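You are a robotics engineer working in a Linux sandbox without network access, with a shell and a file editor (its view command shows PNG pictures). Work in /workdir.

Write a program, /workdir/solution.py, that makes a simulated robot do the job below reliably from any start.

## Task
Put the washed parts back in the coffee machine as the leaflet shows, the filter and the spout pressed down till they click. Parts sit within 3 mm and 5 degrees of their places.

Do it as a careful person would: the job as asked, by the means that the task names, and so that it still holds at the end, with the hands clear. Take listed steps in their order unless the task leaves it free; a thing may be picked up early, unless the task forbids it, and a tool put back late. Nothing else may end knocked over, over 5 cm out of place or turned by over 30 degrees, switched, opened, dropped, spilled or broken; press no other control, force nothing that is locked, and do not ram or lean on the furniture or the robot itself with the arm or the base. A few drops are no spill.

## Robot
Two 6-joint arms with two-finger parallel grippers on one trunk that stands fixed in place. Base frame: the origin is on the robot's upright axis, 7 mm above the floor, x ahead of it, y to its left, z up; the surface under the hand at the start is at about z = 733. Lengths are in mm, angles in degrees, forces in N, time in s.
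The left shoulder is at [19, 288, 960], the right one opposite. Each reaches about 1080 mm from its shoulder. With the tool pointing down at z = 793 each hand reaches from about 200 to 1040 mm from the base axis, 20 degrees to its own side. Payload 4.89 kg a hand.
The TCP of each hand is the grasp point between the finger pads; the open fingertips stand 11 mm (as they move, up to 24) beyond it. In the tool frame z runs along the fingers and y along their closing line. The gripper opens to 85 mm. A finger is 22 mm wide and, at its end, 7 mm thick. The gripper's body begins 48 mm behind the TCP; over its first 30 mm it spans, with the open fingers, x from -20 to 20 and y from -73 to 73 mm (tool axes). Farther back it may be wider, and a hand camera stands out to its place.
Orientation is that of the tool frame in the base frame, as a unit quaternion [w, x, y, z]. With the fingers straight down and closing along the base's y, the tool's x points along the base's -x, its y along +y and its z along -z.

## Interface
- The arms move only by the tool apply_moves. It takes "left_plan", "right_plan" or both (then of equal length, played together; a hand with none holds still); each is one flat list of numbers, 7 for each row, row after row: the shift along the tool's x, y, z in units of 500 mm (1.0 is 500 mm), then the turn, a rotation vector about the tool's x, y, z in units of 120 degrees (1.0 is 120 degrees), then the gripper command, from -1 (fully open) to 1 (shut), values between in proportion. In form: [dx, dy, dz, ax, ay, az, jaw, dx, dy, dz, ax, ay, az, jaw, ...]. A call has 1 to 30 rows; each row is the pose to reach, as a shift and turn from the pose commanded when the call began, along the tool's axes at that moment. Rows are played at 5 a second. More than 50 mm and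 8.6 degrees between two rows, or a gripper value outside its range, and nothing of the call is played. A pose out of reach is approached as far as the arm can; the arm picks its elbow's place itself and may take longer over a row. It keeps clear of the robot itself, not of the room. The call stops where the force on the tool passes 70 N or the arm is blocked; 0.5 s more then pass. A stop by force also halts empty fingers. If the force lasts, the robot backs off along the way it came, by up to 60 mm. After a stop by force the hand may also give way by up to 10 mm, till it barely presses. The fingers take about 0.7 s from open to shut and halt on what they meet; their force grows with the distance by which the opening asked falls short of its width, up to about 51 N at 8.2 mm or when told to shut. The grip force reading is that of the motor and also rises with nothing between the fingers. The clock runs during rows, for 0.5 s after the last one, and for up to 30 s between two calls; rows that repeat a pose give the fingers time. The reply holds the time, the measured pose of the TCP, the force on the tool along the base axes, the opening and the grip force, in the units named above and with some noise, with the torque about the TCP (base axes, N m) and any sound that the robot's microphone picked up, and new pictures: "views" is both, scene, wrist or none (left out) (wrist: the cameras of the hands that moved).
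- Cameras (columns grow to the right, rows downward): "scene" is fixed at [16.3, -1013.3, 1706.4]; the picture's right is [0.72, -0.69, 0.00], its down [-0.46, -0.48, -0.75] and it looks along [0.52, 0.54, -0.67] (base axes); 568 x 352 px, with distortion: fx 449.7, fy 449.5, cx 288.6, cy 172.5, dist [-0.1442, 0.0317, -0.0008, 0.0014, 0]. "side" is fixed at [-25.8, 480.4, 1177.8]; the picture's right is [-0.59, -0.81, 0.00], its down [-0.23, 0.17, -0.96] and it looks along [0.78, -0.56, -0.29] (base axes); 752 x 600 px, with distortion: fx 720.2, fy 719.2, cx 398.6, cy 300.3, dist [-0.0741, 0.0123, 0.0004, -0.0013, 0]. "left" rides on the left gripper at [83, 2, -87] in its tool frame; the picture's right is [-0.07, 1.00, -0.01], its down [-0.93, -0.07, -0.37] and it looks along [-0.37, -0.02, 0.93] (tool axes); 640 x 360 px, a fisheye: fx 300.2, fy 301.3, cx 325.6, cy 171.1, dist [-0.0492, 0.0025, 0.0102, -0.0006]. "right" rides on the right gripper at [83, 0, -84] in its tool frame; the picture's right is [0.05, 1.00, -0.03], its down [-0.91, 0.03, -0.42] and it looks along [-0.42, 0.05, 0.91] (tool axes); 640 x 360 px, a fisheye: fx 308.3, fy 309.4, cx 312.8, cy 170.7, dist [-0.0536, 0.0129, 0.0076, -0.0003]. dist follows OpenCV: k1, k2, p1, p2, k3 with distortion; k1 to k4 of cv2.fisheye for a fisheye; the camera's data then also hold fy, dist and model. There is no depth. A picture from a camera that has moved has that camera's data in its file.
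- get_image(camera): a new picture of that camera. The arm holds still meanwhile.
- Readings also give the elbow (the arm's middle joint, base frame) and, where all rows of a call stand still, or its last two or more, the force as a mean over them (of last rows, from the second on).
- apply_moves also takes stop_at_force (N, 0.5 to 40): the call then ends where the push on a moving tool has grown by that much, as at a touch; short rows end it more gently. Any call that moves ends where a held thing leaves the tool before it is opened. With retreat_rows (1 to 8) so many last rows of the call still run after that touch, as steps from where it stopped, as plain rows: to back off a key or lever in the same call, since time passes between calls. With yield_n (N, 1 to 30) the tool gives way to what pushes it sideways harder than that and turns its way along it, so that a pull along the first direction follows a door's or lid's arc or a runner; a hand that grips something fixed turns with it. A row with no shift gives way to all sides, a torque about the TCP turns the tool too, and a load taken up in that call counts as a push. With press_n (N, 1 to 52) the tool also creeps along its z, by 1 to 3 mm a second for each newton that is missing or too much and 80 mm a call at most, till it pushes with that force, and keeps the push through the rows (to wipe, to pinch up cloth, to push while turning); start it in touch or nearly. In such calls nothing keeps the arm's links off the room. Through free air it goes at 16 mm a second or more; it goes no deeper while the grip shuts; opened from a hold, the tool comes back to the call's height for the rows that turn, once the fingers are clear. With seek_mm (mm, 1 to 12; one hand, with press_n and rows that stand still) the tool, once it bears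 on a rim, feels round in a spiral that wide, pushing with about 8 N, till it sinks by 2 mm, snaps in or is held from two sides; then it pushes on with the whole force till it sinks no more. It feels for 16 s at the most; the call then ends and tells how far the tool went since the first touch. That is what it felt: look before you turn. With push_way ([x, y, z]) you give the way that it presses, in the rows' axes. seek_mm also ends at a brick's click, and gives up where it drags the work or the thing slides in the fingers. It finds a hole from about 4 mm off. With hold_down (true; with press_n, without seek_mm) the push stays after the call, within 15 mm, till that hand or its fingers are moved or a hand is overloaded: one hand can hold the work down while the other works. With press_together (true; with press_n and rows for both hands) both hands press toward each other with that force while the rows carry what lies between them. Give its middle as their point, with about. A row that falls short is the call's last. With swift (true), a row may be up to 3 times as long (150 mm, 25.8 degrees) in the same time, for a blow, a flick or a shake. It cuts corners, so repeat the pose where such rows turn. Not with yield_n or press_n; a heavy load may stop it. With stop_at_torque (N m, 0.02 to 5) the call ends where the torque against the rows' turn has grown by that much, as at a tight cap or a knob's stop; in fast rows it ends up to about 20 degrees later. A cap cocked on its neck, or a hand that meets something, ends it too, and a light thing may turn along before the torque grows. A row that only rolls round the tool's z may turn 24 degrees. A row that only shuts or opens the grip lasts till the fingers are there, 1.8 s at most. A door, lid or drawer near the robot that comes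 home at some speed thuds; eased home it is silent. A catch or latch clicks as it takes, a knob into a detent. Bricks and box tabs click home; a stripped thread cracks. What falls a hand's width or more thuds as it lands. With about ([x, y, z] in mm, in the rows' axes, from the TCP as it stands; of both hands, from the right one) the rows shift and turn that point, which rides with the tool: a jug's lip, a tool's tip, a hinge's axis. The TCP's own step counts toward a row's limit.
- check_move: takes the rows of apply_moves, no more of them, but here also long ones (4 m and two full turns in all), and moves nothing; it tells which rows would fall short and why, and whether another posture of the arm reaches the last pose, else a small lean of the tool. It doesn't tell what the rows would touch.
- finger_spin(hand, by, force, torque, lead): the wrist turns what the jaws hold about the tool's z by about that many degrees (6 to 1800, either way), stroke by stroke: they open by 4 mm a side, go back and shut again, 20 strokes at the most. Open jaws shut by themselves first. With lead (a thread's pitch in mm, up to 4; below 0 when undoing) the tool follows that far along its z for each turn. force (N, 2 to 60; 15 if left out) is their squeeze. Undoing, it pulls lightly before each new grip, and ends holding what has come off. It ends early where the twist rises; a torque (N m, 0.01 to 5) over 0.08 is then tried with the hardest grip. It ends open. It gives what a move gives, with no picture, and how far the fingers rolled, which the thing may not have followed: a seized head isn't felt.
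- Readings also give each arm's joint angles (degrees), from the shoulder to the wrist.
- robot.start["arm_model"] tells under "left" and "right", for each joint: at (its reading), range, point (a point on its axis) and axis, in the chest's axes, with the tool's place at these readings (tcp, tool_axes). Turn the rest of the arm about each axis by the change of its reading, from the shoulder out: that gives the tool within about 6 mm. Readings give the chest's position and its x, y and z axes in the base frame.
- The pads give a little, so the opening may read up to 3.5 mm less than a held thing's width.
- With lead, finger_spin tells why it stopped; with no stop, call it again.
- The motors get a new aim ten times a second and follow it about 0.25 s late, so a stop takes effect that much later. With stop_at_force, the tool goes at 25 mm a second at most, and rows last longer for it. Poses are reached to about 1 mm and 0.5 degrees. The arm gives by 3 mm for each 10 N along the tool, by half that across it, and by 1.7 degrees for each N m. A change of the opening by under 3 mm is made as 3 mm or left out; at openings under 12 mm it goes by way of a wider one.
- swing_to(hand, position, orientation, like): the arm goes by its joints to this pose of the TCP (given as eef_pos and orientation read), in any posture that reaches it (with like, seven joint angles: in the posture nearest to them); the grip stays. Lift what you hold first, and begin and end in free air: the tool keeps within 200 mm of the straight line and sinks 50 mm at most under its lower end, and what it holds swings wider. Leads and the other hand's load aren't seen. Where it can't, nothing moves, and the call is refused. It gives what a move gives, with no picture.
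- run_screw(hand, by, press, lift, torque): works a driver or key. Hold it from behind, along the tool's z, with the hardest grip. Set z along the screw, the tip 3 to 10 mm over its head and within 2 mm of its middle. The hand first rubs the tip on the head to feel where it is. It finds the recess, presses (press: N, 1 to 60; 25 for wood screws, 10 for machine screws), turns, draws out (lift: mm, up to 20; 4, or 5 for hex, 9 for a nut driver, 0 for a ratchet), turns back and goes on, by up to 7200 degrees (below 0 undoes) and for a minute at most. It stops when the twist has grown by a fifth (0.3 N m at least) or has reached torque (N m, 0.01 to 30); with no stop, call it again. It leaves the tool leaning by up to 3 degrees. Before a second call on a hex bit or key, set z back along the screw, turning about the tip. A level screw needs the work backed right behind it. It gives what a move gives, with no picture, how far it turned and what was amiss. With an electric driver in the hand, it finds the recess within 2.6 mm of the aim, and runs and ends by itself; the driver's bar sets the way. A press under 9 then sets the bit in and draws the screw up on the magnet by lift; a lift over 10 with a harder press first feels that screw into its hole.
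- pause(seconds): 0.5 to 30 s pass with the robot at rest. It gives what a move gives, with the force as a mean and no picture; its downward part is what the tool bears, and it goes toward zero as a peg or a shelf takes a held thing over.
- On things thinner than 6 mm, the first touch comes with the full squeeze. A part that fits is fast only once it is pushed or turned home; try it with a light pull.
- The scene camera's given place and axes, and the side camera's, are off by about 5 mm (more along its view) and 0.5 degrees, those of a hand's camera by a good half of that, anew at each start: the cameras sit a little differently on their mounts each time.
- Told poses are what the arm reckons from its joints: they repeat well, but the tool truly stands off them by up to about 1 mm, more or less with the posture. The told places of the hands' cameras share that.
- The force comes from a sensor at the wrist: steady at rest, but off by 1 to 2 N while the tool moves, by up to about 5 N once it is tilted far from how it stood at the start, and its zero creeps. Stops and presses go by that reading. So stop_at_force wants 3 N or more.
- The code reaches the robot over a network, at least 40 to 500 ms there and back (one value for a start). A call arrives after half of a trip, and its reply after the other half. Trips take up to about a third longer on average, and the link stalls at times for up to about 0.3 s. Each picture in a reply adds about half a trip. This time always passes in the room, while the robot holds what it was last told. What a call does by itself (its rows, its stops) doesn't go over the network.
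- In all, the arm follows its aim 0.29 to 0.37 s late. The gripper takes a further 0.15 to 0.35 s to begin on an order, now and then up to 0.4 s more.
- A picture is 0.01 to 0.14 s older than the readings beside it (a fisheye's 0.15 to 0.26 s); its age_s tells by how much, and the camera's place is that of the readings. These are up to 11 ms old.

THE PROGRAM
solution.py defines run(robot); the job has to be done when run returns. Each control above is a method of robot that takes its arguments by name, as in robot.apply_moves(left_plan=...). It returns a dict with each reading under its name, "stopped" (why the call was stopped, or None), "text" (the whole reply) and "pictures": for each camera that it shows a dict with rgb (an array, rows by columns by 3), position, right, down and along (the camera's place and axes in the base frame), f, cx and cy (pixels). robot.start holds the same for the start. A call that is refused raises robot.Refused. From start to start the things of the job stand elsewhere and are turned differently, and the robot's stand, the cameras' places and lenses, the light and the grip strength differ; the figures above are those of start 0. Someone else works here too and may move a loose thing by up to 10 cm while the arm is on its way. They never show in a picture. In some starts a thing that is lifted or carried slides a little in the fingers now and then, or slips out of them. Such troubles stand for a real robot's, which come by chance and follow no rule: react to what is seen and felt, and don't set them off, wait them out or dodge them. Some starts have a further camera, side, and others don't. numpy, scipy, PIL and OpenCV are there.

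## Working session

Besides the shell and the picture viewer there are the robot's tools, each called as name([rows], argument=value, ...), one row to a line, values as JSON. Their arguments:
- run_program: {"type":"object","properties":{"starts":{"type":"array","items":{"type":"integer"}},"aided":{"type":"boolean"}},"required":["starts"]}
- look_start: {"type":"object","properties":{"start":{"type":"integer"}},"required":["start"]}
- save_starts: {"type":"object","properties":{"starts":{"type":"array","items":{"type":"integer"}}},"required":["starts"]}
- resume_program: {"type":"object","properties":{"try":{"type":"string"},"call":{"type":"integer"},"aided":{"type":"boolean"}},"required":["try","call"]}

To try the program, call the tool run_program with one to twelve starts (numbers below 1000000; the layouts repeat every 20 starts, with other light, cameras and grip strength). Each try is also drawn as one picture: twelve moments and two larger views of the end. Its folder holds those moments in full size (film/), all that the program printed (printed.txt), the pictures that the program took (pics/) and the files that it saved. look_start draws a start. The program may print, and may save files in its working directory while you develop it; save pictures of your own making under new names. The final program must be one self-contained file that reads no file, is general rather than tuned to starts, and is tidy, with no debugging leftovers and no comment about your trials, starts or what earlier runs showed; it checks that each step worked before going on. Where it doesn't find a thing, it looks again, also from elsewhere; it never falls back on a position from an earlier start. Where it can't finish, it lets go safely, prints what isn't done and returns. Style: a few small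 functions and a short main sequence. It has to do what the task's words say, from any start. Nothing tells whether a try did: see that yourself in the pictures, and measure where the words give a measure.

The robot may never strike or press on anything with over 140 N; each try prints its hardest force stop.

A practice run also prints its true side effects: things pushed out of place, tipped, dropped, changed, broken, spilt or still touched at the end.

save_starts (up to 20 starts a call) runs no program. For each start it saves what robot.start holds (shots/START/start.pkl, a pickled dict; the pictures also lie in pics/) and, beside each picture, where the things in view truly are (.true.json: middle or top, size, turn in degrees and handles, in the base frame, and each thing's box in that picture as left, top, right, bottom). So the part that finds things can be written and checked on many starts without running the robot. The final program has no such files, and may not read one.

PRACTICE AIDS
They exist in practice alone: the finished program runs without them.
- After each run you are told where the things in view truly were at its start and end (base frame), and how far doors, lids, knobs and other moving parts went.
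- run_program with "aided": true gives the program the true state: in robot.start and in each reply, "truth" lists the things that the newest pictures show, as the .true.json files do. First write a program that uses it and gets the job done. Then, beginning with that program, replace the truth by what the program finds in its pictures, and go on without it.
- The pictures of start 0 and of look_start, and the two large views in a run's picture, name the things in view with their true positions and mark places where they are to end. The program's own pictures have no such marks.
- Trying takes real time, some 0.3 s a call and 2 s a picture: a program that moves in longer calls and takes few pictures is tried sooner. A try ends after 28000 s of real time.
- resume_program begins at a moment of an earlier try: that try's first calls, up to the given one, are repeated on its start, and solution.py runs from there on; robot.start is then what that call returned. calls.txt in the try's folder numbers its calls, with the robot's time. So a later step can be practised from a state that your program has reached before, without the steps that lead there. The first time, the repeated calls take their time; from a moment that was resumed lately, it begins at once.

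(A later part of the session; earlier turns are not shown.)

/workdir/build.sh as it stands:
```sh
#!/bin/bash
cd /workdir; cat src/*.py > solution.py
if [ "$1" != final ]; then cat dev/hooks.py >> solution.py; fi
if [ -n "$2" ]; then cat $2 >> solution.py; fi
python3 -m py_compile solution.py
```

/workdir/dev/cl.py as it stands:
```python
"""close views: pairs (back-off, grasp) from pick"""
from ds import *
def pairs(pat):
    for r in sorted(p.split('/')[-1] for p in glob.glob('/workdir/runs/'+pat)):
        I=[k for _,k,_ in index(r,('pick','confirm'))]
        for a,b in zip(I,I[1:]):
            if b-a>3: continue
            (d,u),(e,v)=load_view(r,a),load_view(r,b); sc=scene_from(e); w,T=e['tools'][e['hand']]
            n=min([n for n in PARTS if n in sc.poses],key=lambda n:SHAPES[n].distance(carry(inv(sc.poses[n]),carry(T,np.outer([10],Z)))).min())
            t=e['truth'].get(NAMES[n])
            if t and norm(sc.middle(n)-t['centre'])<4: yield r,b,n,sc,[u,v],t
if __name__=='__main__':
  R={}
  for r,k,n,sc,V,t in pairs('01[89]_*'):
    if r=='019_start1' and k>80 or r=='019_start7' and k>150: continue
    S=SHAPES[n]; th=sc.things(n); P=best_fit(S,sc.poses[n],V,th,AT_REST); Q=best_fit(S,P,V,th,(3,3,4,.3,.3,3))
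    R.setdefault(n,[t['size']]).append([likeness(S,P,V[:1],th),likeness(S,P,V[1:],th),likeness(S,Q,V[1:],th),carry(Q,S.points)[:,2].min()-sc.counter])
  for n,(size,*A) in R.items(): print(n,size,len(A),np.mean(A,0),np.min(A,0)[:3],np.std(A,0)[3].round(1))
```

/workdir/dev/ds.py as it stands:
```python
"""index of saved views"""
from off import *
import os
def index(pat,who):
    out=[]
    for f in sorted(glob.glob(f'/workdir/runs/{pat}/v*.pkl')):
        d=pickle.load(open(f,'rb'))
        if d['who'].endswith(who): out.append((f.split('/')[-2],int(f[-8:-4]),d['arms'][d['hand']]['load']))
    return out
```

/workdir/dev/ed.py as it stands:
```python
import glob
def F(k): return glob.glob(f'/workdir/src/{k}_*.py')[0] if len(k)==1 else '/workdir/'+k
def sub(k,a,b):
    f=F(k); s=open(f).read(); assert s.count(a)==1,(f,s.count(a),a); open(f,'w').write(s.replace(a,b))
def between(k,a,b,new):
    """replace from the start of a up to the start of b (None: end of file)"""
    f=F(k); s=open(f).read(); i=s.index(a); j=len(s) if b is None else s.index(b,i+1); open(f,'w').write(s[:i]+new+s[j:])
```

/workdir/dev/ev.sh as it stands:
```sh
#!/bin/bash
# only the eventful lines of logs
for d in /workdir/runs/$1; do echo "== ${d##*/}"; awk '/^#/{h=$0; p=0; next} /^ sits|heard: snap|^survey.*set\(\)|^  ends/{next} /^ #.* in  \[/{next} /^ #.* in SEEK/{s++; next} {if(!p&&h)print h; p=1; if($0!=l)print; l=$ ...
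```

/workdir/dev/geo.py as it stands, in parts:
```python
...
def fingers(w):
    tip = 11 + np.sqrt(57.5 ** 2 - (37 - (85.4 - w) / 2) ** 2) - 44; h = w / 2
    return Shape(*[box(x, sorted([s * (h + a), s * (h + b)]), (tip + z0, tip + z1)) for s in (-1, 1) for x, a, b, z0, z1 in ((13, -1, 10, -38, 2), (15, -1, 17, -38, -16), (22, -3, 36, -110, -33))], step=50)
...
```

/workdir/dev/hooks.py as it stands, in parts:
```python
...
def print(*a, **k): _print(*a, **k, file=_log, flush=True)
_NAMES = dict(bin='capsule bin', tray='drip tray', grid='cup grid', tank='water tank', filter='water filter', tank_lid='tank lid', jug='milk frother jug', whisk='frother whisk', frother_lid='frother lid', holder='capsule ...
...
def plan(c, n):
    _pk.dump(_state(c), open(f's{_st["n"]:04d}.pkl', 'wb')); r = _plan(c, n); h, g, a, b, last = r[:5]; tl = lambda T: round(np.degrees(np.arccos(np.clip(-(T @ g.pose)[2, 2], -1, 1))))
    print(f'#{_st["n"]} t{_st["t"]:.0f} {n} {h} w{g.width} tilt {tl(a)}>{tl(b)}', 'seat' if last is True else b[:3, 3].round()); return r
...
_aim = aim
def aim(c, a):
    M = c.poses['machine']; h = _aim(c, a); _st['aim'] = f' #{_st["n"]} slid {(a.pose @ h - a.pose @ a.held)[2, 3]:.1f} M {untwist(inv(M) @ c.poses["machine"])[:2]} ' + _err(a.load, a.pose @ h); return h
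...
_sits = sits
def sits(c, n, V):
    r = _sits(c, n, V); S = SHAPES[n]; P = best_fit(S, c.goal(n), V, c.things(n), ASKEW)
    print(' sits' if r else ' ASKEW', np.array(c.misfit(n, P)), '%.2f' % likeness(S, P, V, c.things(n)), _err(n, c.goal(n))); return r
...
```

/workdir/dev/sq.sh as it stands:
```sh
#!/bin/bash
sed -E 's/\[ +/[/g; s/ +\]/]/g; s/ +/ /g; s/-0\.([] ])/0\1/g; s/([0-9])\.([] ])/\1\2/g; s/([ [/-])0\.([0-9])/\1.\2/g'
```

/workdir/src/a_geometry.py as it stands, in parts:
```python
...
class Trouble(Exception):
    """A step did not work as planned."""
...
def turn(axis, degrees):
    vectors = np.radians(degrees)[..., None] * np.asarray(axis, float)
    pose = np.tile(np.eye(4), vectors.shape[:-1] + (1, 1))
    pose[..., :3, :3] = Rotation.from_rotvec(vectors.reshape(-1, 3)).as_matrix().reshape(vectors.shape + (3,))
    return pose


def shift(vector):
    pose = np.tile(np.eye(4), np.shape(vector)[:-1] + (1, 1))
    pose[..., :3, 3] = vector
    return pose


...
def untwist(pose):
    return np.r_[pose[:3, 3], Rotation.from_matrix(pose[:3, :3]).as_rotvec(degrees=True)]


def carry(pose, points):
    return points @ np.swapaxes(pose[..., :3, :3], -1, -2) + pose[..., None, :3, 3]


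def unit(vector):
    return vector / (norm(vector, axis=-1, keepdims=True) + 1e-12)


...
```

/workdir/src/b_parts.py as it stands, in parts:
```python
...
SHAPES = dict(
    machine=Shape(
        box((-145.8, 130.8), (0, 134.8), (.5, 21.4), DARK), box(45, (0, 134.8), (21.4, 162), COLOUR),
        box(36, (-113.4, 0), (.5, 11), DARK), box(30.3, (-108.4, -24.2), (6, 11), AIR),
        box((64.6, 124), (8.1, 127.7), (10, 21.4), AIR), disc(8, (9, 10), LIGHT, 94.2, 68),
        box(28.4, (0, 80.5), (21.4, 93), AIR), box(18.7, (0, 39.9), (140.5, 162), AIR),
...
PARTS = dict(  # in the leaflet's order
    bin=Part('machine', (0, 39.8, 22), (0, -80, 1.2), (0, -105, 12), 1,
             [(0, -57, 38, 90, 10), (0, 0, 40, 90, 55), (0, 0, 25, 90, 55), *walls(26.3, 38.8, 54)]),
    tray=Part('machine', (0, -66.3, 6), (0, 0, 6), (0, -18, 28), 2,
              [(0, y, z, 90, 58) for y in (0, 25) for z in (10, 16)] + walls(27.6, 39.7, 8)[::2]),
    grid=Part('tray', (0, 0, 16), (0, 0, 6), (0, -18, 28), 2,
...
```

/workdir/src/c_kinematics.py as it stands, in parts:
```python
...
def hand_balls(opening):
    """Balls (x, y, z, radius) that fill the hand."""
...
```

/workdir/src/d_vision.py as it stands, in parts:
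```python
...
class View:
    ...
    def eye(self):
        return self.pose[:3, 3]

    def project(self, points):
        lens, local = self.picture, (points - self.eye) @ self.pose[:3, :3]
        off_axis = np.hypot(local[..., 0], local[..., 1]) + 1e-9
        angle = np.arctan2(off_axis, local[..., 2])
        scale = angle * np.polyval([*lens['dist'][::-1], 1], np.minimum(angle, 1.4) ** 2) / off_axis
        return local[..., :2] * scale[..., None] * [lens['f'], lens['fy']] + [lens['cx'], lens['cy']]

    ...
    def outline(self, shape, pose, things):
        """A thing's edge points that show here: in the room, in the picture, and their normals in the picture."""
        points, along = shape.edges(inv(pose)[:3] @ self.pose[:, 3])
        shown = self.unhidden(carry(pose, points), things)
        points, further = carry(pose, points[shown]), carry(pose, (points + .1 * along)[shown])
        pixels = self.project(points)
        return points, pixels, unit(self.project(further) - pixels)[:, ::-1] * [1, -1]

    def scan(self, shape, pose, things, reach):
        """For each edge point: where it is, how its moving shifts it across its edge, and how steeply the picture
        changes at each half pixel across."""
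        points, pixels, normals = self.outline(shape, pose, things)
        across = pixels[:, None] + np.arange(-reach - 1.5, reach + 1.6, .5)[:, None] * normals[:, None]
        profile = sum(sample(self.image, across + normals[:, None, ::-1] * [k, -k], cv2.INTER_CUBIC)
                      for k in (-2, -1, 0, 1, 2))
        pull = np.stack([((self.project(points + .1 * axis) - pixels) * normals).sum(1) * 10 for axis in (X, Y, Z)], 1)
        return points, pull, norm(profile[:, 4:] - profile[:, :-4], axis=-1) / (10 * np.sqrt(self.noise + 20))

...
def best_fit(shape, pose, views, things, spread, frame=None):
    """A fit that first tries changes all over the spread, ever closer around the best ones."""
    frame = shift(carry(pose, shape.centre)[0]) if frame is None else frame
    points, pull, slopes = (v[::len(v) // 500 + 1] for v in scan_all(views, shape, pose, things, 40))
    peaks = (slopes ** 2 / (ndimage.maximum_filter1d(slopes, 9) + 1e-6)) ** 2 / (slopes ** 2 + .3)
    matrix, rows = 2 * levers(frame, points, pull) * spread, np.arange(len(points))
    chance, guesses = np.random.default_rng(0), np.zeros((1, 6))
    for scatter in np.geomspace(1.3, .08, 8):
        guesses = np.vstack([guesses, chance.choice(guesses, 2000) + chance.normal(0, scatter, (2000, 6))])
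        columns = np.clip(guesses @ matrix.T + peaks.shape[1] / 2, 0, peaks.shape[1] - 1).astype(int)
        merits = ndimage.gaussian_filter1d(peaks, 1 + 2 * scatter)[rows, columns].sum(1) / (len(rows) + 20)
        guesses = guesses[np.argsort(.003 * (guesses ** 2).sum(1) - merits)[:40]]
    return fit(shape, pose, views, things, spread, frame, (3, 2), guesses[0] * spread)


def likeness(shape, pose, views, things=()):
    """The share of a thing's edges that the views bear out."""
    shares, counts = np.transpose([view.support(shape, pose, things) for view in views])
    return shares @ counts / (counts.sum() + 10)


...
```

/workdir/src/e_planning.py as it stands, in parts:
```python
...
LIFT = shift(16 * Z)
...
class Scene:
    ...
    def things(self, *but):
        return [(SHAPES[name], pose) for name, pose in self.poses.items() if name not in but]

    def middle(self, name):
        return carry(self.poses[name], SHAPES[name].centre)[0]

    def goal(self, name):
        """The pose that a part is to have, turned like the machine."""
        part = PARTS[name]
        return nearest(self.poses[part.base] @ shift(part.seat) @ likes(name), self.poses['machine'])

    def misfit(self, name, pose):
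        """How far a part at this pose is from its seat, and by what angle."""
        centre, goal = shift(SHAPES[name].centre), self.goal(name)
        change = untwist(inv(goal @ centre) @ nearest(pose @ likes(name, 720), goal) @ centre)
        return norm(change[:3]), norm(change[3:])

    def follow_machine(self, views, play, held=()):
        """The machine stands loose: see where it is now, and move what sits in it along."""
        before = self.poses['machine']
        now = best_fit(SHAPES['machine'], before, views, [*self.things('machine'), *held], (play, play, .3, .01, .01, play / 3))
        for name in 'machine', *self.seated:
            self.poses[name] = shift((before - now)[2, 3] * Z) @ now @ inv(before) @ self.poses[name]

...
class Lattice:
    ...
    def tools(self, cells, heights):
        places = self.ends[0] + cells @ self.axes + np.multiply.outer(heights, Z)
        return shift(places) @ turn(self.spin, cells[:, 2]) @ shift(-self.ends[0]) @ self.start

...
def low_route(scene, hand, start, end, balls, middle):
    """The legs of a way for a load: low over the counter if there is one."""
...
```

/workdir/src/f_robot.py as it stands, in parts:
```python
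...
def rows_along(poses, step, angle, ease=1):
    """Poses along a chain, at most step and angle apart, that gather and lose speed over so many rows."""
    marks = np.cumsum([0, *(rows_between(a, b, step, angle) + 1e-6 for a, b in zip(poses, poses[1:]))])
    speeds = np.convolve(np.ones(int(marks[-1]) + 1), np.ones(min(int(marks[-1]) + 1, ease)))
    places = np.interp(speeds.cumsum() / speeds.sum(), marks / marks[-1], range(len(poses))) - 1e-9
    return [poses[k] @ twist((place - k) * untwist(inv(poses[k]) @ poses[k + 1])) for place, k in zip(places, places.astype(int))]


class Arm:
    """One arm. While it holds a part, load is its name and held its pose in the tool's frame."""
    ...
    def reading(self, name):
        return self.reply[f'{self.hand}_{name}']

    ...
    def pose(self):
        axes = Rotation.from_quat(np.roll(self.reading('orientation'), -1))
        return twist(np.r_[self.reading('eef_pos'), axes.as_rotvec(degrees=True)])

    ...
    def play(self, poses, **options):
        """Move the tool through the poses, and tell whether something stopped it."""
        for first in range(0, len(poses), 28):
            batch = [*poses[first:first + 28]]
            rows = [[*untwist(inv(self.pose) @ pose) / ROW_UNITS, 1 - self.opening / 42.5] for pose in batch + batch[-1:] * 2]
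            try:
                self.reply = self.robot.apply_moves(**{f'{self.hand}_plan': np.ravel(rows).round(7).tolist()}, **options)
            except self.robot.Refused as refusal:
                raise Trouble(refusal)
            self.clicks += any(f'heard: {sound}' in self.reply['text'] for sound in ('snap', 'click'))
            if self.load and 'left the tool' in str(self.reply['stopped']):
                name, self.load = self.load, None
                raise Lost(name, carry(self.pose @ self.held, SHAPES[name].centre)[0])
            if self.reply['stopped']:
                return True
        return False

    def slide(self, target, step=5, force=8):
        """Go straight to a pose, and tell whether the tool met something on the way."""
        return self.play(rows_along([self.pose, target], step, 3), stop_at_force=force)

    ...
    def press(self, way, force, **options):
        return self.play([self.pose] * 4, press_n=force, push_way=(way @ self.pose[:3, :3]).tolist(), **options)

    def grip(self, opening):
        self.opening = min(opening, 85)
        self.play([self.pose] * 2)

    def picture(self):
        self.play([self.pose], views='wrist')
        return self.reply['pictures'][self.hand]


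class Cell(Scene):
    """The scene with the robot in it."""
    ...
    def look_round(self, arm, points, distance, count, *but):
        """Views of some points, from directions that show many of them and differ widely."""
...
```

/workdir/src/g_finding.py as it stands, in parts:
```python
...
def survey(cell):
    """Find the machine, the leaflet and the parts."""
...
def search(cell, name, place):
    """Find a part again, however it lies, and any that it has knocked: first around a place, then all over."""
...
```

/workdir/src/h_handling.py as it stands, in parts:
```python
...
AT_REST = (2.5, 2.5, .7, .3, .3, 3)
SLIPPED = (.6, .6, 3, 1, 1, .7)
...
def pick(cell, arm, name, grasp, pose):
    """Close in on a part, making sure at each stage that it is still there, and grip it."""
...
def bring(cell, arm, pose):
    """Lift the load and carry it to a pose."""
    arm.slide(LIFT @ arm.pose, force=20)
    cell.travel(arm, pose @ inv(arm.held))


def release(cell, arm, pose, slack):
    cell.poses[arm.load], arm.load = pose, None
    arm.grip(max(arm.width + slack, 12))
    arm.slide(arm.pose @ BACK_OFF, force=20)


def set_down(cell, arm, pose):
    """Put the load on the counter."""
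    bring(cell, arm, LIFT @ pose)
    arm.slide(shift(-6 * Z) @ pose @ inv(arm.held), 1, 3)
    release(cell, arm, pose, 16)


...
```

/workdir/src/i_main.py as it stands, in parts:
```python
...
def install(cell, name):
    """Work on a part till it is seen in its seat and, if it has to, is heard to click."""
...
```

View /workdir/pics/a.png

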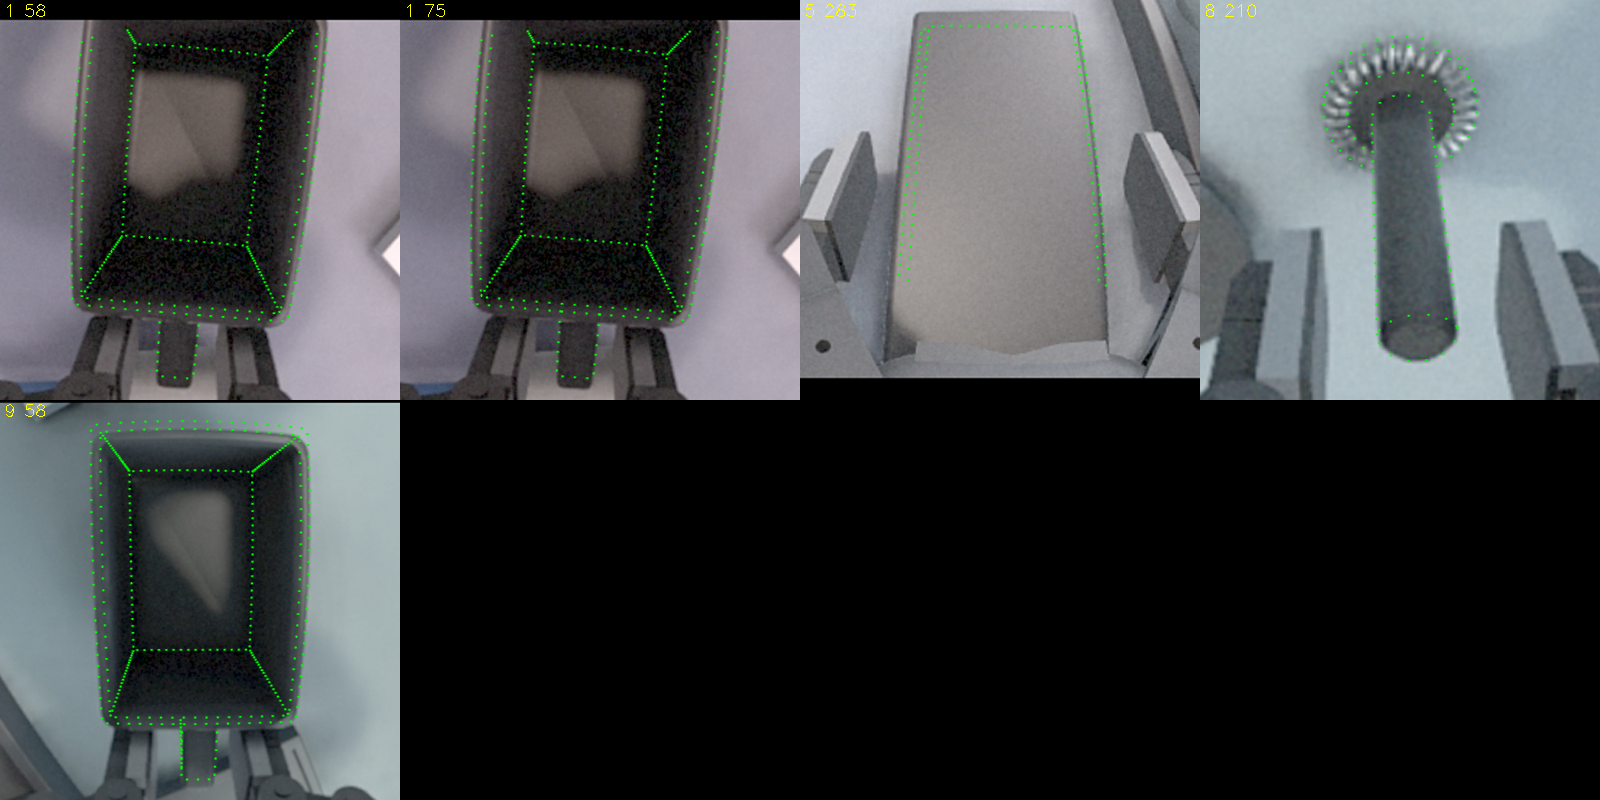

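```bash
cd /workdir/dev && export OMP_NUM_THREADS=1; python3 - <<'E'
from ed import *
sub('d','''        """A thing's edge points that show here: in the room, in the picture, and their normals in the picture."""''','''        """A thing's edge points that show here: in the room, in the picture, and a step across the edge in the
        picture: a pixel, or more from close by."""''')
sub('d','''        pixels = self.project(points)
        return points, pixels, unit(self.project(further) - pixels)[:, ::-1] * [1, -1]''','''        pixels, steps = self.project(points), np.maximum(1, NEARBY / norm(points - self.eye, axis=1, keepdims=True))
        return points, pixels, unit(self.project(further) - pixels)[:, ::-1] * [1, -1] * steps''')
sub('d','''        pull = np.stack([((self.project(points + .1 * axis) - pixels) * normals).sum(1) * 10 for axis in (X, Y, Z)], 1)
''','''        moved = self.project(points[:, None] + .1 * np.eye(3)) - pixels[:, None]
        pull = 10 * (moved * normals[:, None]).sum(2) / (normals ** 2).sum(1, keepdims=True)
''')
sub('d','at each half pixel across','at each half step across')
sub('d','** 2 / (slopes ** 2 + .3)','** 2 / (slopes ** 2 + .3) * (slopes + 1) ** PW')
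E
cat > cl2.py <<'E'
from cl import *
import off
C=[c for c in pairs('01[89]_*') if not (c[0]=='019_start1' and c[1]>80 or c[0]=='019_start7' and c[1]>150 or c[0]=='018_start0' and 60<c[1]<125 or c[:2]==('019_start5',283))]
for off.NEARBY,off.PW in eval(sys.argv[1]):
  R=[]; rng=np.random.default_rng(0)
  for r,k,n,sc,V,t in C:
    S=SHAPES[n]; th=sc.things(n); P0=shift(np.r_[rng.normal(size=2)*1.5,0])@sc.poses[n]; P=best_fit(S,P0,V,th,AT_REST)
    F=best_fit(S,shift(turn(Z,rng.uniform(0,360))[:3,0]*rng.uniform(15,50))@P0,V[1:],th,AT_REST)
    R.append([norm((carry(P,S.centre)[0]-t['centre'])[:2]),likeness(S,P,V[1:],th),likeness(S,F,V[1:],th),n=='bin'])
  R=np.array(R); print(off.NEARBY,off.PW,'err',R[:,0].mean().round(2),np.sort(R[:,0])[-3:],'bin',R[R[:,3]>0,0].mean().round(2),'true',np.sort(R[:,1])[:5],'false',np.sort(R[:,2])[[-20,-10,-5,-1]],len(R))
E
(python3 cl2.py "[(1,0),(160,0),(220,0)]" > /tmp/a.txt & python3 cl2.py "[(1,.3),(160,.3),(220,.3)]" > /tmp/b.txt; wait); cat /tmp/a.txt /tmp/b.txt | ./sq.sh
```

```text
1 0 err .95 [2.59 2.92 4.26] bin 1.29 true [.22 .25 .29 .29 .35] false [.23 .34 .42 .52] 151
160 0 err .95 [2.48 2.97 3.93] bin 1.3 true [.34 .36 .39 .4 .41] false [.22 .29 .33 .48] 151
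220 0 err .99 [2.63 2.88 4.22] bin 1.32 true [.34 .36 .38 .38 .4] false [.22 .26 .3 .47] 151
1 .3 err .94 [2.59 2.91 2.93] bin 1.3 true [.22 .25 .29 .29 .35] false [.23 .31 .43 .51] 151
160 .3 err .96 [2.59 2.89 2.97] bin 1.31 true [.34 .36 .38 .38 .39] false [.22 .29 .33 .45] 151
220 .3 err .99 [2.64 2.85 4] bin 1.33 true [.34 .36 .37 .39 .41] false [.22 .25 .3 .48] 151
```

```bash
cd /workdir/dev && export OMP_NUM_THREADS=1; python3 - <<'E'
from ed import *
sub('d','NEARBY /','160 /'); sub('d','** PW','** .3')
between('f','        for first in range(0, len(poses), 28):','            rows = ','''        for first in range(0, len(poses), 26):
            batch = rows_along([self.pose, poses[first]], 48, 8) + poses[first + 1:first + 26]
''')
E
cat > y1.py <<'E'
def _run(robot):
    import os
    k = int(os.getcwd().split('start')[-1]); d = _pk.load(open(f'/workdir/runs/019_start{k}/s0037.pkl', 'rb'))
    arm = Arm.__new__(Arm); arm.robot, arm.reply, arm.hand, arm.opening, arm.load, arm.clicks = robot, robot.start, 'left' if k == 14 else 'right', 0, None, 0
    M = d['poses']['machine']; P0 = arm.pose
    for k in range(4):
        s = arm.play(rows_along([arm.pose, shift(24 * M[:3, 1]) @ arm.pose], 2, 3), stop_at_force=4.5, yield_n=2)
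        print((arm.pose - P0)[:3, 3] @ M[:3, :3], untwist(arm.pose @ inv(P0))[3:] @ M[:3, :3], np.array(arm.reading('contact_force')) @ M[:3, :3], arm.reply['time'], arm.reply['stopped'])
        if s: break
E
cd ..; ./build.sh dev dev/y1.py; python3 - <<'E'
import pickle
d=pickle.load(open('/workdir/runs/019_start11/v0440.pkl','rb')) if __import__('os').path.exists('/workdir/runs/019_start11/v0440.pkl') else pickle.load(open(sorted(__import__('glob').glob('/workdir/runs/019_start11/v044*.pkl'))[0],'rb'))
print(d['truth']['capsule holder'])
E
```

```text
{'name': 'capsule holder', 'centre': [901.0, 398.0, 761.0], 'size': [38.0, 38.0, 52.0], 'yaw': 140.0, 'tilt': 145, 'foot_top_z': [729.0, 794.0]}
```

resume_program(try="019_start11", call=54)

```text
start 11: the program ran to its end; ended at 173 s after 3 calls; force stops 0; side effects: coffee bin is still touched; picture: runs/020_start11/film.png
truly, at the start (base frame, mm): capsule bin middle [644.0, 171.0, 781.0], turned 67.0 degrees; drip tray middle [693.0, -396.0, 758.0], turned 169.0 degrees; cup grid middle [802.0, -436.0, 755.0], turned -130.0 degrees; water tank middle [875.0, 314.0, 810.0], turned -79.0 degrees; tank lid middle [709.0, -279.0, 755.0], turned -91.0 degrees; milk frother jug middle [889.0, -251.0, 787.0], turned -80.0 degrees; frother whisk middle [815.0, 219.0, 780.0], turned -152.0 degrees; frother lid middle [684.0, 282.0, 762.0], turned -61.0 degrees; capsule holder middle [1055.0, 102.0, 773.0], turned -4.0 degrees; water filter middle [603.0, -120.0, 764.0], turned -150.0 degrees; coffee spout middle [626.0, 5.0, 768.0], turned 167.0 degrees; orange tin lid middle [680.0, 482.0, 754.0], turned -63.0 degrees
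truly, at the end (base frame, mm): capsule bin middle [820.0, -41.0, 806.0], turned -34.0 degrees; drip tray middle [693.0, -396.0, 758.0], turned 169.0 degrees; cup grid middle [802.0, -436.0, 755.0], turned -130.0 degrees; water tank middle [875.0, 314.0, 810.0], turned -79.0 degrees; tank lid middle [709.0, -279.0, 755.0], turned -91.0 degrees; milk frother jug middle [889.0, -251.0, 787.0], turned -80.0 degrees; frother whisk middle [815.0, 219.0, 780.0], turned -152.0 degrees; frother lid middle [684.0, 282.0, 762.0], turned -61.0 degrees; capsule holder middle [1055.0, 102.0, 773.0], turned -4.0 degrees; water filter middle [603.0, -120.0, 764.0], turned -150.0 degrees; coffee spout middle [626.0, 5.0, 768.0], turned 167.0 degrees; coffee machine middle [821.0, -25.0, 828.0], turned -34.0 degrees; coffee machine leaflet middle [1086.0, -292.0, 880.0], turned -87.0 degrees
```

```bash
cd /workdir; cat runs/020_start11/log.txt | dev/sq.sh | cut -c1-260; tail -1 runs/020_start11/replies.txt | cut -c150-600
```

```text
[-.3 24.3 -.2] [-.1 .1 0] [-.6 -.3 -1.1] 167.0 None
[-.2 48.6 -1.2] [-.7 .5 0] [.6 -.1 -1.1] 170.7 None
[-.2 59.3 -1.8] [-.7 .5 0] [.3 -.3 -1.8] 172.8 stopped in row 8 (right hand): the force on the tool changed by as much as was asked; the commanded pose now lies on the row's line, as far along as the tool got
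calls 3 sim 172.8 real 8 in calls 8
ht hand): the force on the tool changed by as much as was asked; the commanded pose now lies on the row's line, as far along as the tool got
```

```bash
cd /workdir/dev; cat > y1.py <<'E'
def _run(robot):
    import os
    k = int(os.getcwd().split('start')[-1]); d = _pk.load(open(f'/workdir/runs/019_start{k}/s0037.pkl', 'rb'))
    arm = Arm.__new__(Arm); arm.robot, arm.reply, arm.hand, arm.opening, arm.load, arm.clicks = robot, robot.start, 'left' if k == 14 else 'right', 0, None, 0
    M = d['poses']['machine']; P0 = arm.pose
    say = lambda t: print(t, (arm.pose - P0)[:3, 3] @ M[:3, :3], untwist(arm.pose @ inv(P0))[3:] @ M[:3, :3], np.array(arm.reading('contact_force')) @ M[:3, :3], 100 * np.array(arm.reading('moment')) @ M[:3, :3], bool(arm.reply['stopped']), _st['truth'].get('coffee machine', {}).get('centre'))
    for k in range(8):
        left = 94 - (arm.pose - P0)[:3, 3] @ M[:3, 1]
        if left < 4: break
        s = arm.play(rows_along([arm.pose, shift(min(left, 48) * M[:3, 1]) @ arm.pose], 2, 3), stop_at_force=4.5, yield_n=2); say('go')
        arm.play([arm.pose] * 8, yield_n=1, views='scene'); say('  ')
E
cd ..; ./build.sh dev dev/y1.py
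```

```text
(no output)
```

resume_program(try="019_start11", call=54, aided=true)

```text
start 11: the program ran to its end; ended at 200 s after 16 calls; force stops 0; side effects: coffee bin is still touched; picture: runs/021_start11/film.png
truly, at the start (base frame, mm): capsule bin middle [644.0, 171.0, 781.0], turned 67.0 degrees; drip tray middle [693.0, -396.0, 758.0], turned 169.0 degrees; cup grid middle [802.0, -436.0, 755.0], turned -130.0 degrees; water tank middle [875.0, 314.0, 810.0], turned -79.0 degrees; tank lid middle [709.0, -279.0, 755.0], turned -91.0 degrees; milk frother jug middle [889.0, -251.0, 787.0], turned -80.0 degrees; frother whisk middle [815.0, 219.0, 780.0], turned -152.0 degrees; frother lid middle [684.0, 282.0, 762.0], turned -61.0 degrees; capsule holder middle [1055.0, 102.0, 773.0], turned -4.0 degrees; water filter middle [603.0, -120.0, 764.0], turned -150.0 degrees; coffee spout middle [626.0, 5.0, 768.0], turned 167.0 degrees; orange tin lid middle [680.0, 482.0, 754.0], turned -63.0 degrees
truly, at the end (base frame, mm): capsule bin middle [823.0, -36.0, 806.0], turned -34.0 degrees; drip tray middle [693.0, -396.0, 758.0], turned 169.0 degrees; cup grid middle [802.0, -436.0, 755.0], turned -130.0 degrees; water tank middle [875.0, 314.0, 810.0], turned -79.0 degrees; tank lid middle [709.0, -279.0, 755.0], turned -91.0 degrees; milk frother jug middle [889.0, -251.0, 787.0], turned -80.0 degrees; frother whisk middle [815.0, 219.0, 780.0], turned -152.0 degrees; frother lid middle [684.0, 282.0, 762.0], turned -61.0 degrees; capsule holder middle [1055.0, 102.0, 773.0], turned -4.0 degrees; water filter middle [603.0, -120.0, 764.0], turned -150.0 degrees; coffee spout middle [626.0, 5.0, 768.0], turned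 167.0 degrees; coffee machine middle [821.0, -25.0, 828.0], turned -34.0 degrees; coffee machine leaflet middle [1086.0, -292.0, 880.0], turned -87.0 degrees
```

```bash
cd /workdir; cat runs/021_start11/log.txt | dev/sq.sh | cut -c1-260
```

```text
go [-.3 48.2 -.4] [-1.1 .1 0] [-.3 .9 -3.1] [-21.9 2.1 -1] False [821.0, -25.0, 828.0]
 [-.3 48 -.5] [-.9 .2 -.1] [1.1 .9 -4] [-24.7 13.5 -4] False [821.0, -25.0, 828.0]
go [-.5 55.8 -1.2] [-1 .3 0] [.1 .6 -1.9] [-7 5 -2] True [821.0, -25.0, 828.0]
 [-.5 55.5 -1.2] [-1 .3 -.1] [.1 .4 -1.2] [-4.4 3 -3] False [821.0, -25.0, 828.0]
go [-.7 56.4 -1.1] [-.9 .3 -.1] [-.1 -.1 -.9] [1.9 -1.1 -2] True [821.0, -25.0, 828.0]
 [-.7 56.3 -1.1] [-.9 .3 -.1] [0 .1 -1.2] [-.8 -.6 -3] False [821.0, -25.0, 828.0]
go [0 57.7 -1.5] [-.9 .2 0] [.1 -.2 -1.4] [6.9 5.8 0] True [821.0, -25.0, 828.0]
 [.1 57.6 -1.5] [-.9 .3 -.1] [0 0 -1.6] [2.5 1.7 -1] False [821.0, -25.0, 828.0]
go [-.7 59.5 -1.7] [-.9 .2 -.1] [.4 0 -.9] [-.3 9.4 -1] True [821.0, -25.0, 828.0]
 [-.6 59.5 -1.7] [-.9 .3 -.1] [-.1 0 -1.1] [2.2 .3 -2] False [821.0, -25.0, 828.0]
go [.1 60.9 -2] [-.9 .3 0] [-.1 .4 .2] [-6.1 1.9 -2] True [821.0, -25.0, 828.0]
 [.1 60.8 -2] [-.9 .3 0] [-.1 .4 -.3] [-3.6 0 -2] False [821.0, -25.0, 828.0]
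go [-.3 62 -1.9] [-.9 .2 0] [.5 .1 0] [-2 11.9 2] True [821.0, -25.0, 828.0]
 [0 61.9 -1.9] [-.9 .3 -.1] [.6 .3 -.1] [-4.2 11.6 0] False [821.0, -25.0, 828.0]
go [.3 64.7 -2.2] [-.9 .3 0] [.1 .3 -1.3] [-.6 .8 -1] True [821.0, -25.0, 828.0]
 [.3 64.5 -2.1] [-.9 .3 0] [-.2 .2 -1.3] [-.6 .8 1] False [821.0, -25.0, 828.0]
calls 16 sim 200.0 real 39 in calls 39
```

```bash
cd /workdir/dev && export OMP_NUM_THREADS=1; python3 - <<'E'
from ed import *
between('h','def aim(','def sits(','''def aim(cell, arm, gripped):
    """Take a view, and see in it where the machine stands and whether the load has slid since it was gripped."""
    view, shape, firm = cell.view(arm), SHAPES[arm.load], arm.pose @ gripped
    cell.follow_machine([view], 1.5, [(shape, firm)])
    slid = best_fit(shape, shift(-4 * Z) @ firm, [view], cell.things(), SLIPPED, shift(arm.pose[:3, 3]))
    gain = likeness(shape, slid, [view], cell.things()) - likeness(shape, firm, [view], cell.things())
    arm.held = inv(arm.pose) @ (slid if gain > .03 else firm)


def ease_in(arm, target, out, depth):
    """Move the load into its seat, feeling for the way if need be. Tell whether it is within the seat's depth; one
    that is felt to be held in may seem to stand prouder, as it can have slid in the fingers."""
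    def proud():
        return (arm.pose @ arm.held - target)[:3, 3] @ out

    beyond = shift(-(proud() + 4) * out) @ arm.pose
    if out @ Z < .5:
        arm.slide(beyond, 2, 4.5, yield_n=2)
        return proud() < 4
    arm.slide(beyond, 2, 7)
    held_in = proud() > 2 and arm.press(-out, 10, seek_mm=4)
    return proud() < max(depth - 3, 8 if held_in else 2)


def withdraw(arm, pose, out):
    """Draw the load straight out of its seat, and take it to a pose before it."""
    short = (pose - arm.pose @ arm.held)[:3, 3] @ out
    if short > 5:
        arm.slide(shift((short - 5) * out) @ arm.pose, force=20)
        arm.slide(pose @ inv(arm.held))


def seat(cell, arm, pose):
    """Bring the load to its seat by eye, and ease it in by feel."""
    name, part, gripped, axes = arm.load, PARTS[arm.load], arm.held, cell.poses['machine'][:3, :3]
    entry, mouth = np.array([part.entry, part.mouth]) @ axes.T - (pose - cell.goal(name))[:3, 3]
    out, local = axes @ unit(np.array(part.mouth)).round(), inv(cell.poses['machine']) @ pose
    if cell.misfit(name, arm.pose @ arm.held)[0] > 12:
        bring(cell, arm, shift(entry) @ pose)
    for higher in (0, 3, -3):
        withdraw(arm, shift(entry) @ cell.poses['machine'] @ local, out)
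        aim(cell, arm, gripped)
        target = cell.poses['machine'] @ local
        arm.slide(shift(mouth + 11 * out + higher * Z) @ target @ inv(arm.held), force=5)
        if ease_in(arm, target, out, mouth @ out):
            cell.seated.add(name)
            return release(cell, arm, cell.goal(name), 7)
    withdraw(arm, shift(entry) @ target, out)
    raise Trouble(f'the {name} does not go in')


''')
sub('f','def slide(self, target, step=5, force=8):','def slide(self, target, step=5, force=8, **options):')
sub('f','step, 3), stop_at_force=force)','step, 3), stop_at_force=force, **options)')
E
cat > dr.py <<'E'
def _run(robot):
    """practice data: let parts go on their way, and take views of where they land"""
    import os
    k = int(os.getcwd().split('start')[-1]); rng = np.random.default_rng(k)
    c = Cell(robot); tools = []; vf = c.view_from
    c.view_from = lambda a, t: (tools.append((a, t)), vf(a, t))[1]
    survey(c); c.view_from = vf; tools = tools[-14:]
    LOW = ['bin', 'tray', 'grid', 'tank', 'jug']; low = k >= 200
    for n in (['jug', 'tank', *(['bin'], ['tray'], ['bin', 'tray', 'grid'])[k % 3]] if low else PARTS):
        try:
            if (n in LOW and not low) or (low and k % 3 == 2 and n in ('bin', 'tray')):
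                install(c, n); continue
            for _ in range(5):
                try:
                    h, g, a, b, last = plan(c, n); arm = c.arms[h]; pick(c, arm, n, g, a)
                    if last: break
                    set_down(c, arm, b)
                except Lost as e: search(c, n, e.place)
            S = SHAPES[n]
            try:
                arm.slide(LIFT @ arm.pose, force=20)
                balls = np.vstack([hand_balls(arm.width), np.pad(carry(arm.held, S.points[::3]), ((0, 0), (0, 1)))])
                P = [arm.pose]
                for leg in low_route(c, h, arm.pose, shift(c.poses['machine'][:3, :3] @ PARTS[n].entry) @ b @ inv(arm.held), balls, carry(arm.held, S.centre)[0]): P += rows_along([P[-1], *leg], 20, 7.5, 3)
                H = np.array([carry(T @ arm.held, S.points)[:, 2].min() - c.counter for T in P]); j = rng.choice(np.flatnonzero(H > (25 if low else 50)))
                arm.play(P[1:max(2, j - 1)]); arm.load = None; arm.opening = min(85, arm.width + 12); arm.play((P + P[-1:] * 3)[j - 1:j + 3])
                print(f'DROP #{_st["n"]}', n, 'h', H[j].round(), 'of', H.max().round())
            except Lost: print(f'DROP #{_st["n"]}', n, 'real')
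            place = carry(arm.pose @ arm.held, S.centre)[0]; arm.slide(shift(40 * Z) @ arm.pose @ shift(-20 * Z)); n0 = _st['n']; t = None
            for a, T in sorted(tools, key=lambda x: x[0] is not arm):
                vf(a, T); t = _st['truth'].get(_NAMES[n], t)
            n1 = _st['n']; print('  at', t and (carry(inv(c.poses['machine']), np.array(t['centre']))[0].round(), t['tilt']))
            if t and t['centre'][2] > 700:
                p = np.array(t['centre']) + rng.normal(size=3) * 8; c.poses[n] = shift(p - S.centre)
                list(c.look_round(c.arms['left' if p[1] > c.middle('machine')[1] else 'right'], p + 12 * np.array(list(product((-1, 1), repeat=3))), 190, 6, n))
                c.poses[n] = shift(np.array(t['centre'])) @ turn(Z, t['yaw']) @ turn(Y, t['tilt']) @ shift(-S.centre)
            _pk.dump((n, place, n0, n1, _st['n'], t), open(f'drop{n0:04d}.pkl', 'wb'))
        except Exception as e:
            print('SKIP', n, _tb.format_exc()[-300:])
            for arm in c.arms.values():
                if arm.load: arm.load = None; arm.grip(85)
E
cd ..; ./build.sh dev dev/dr.py
```

```text
(no output)
```

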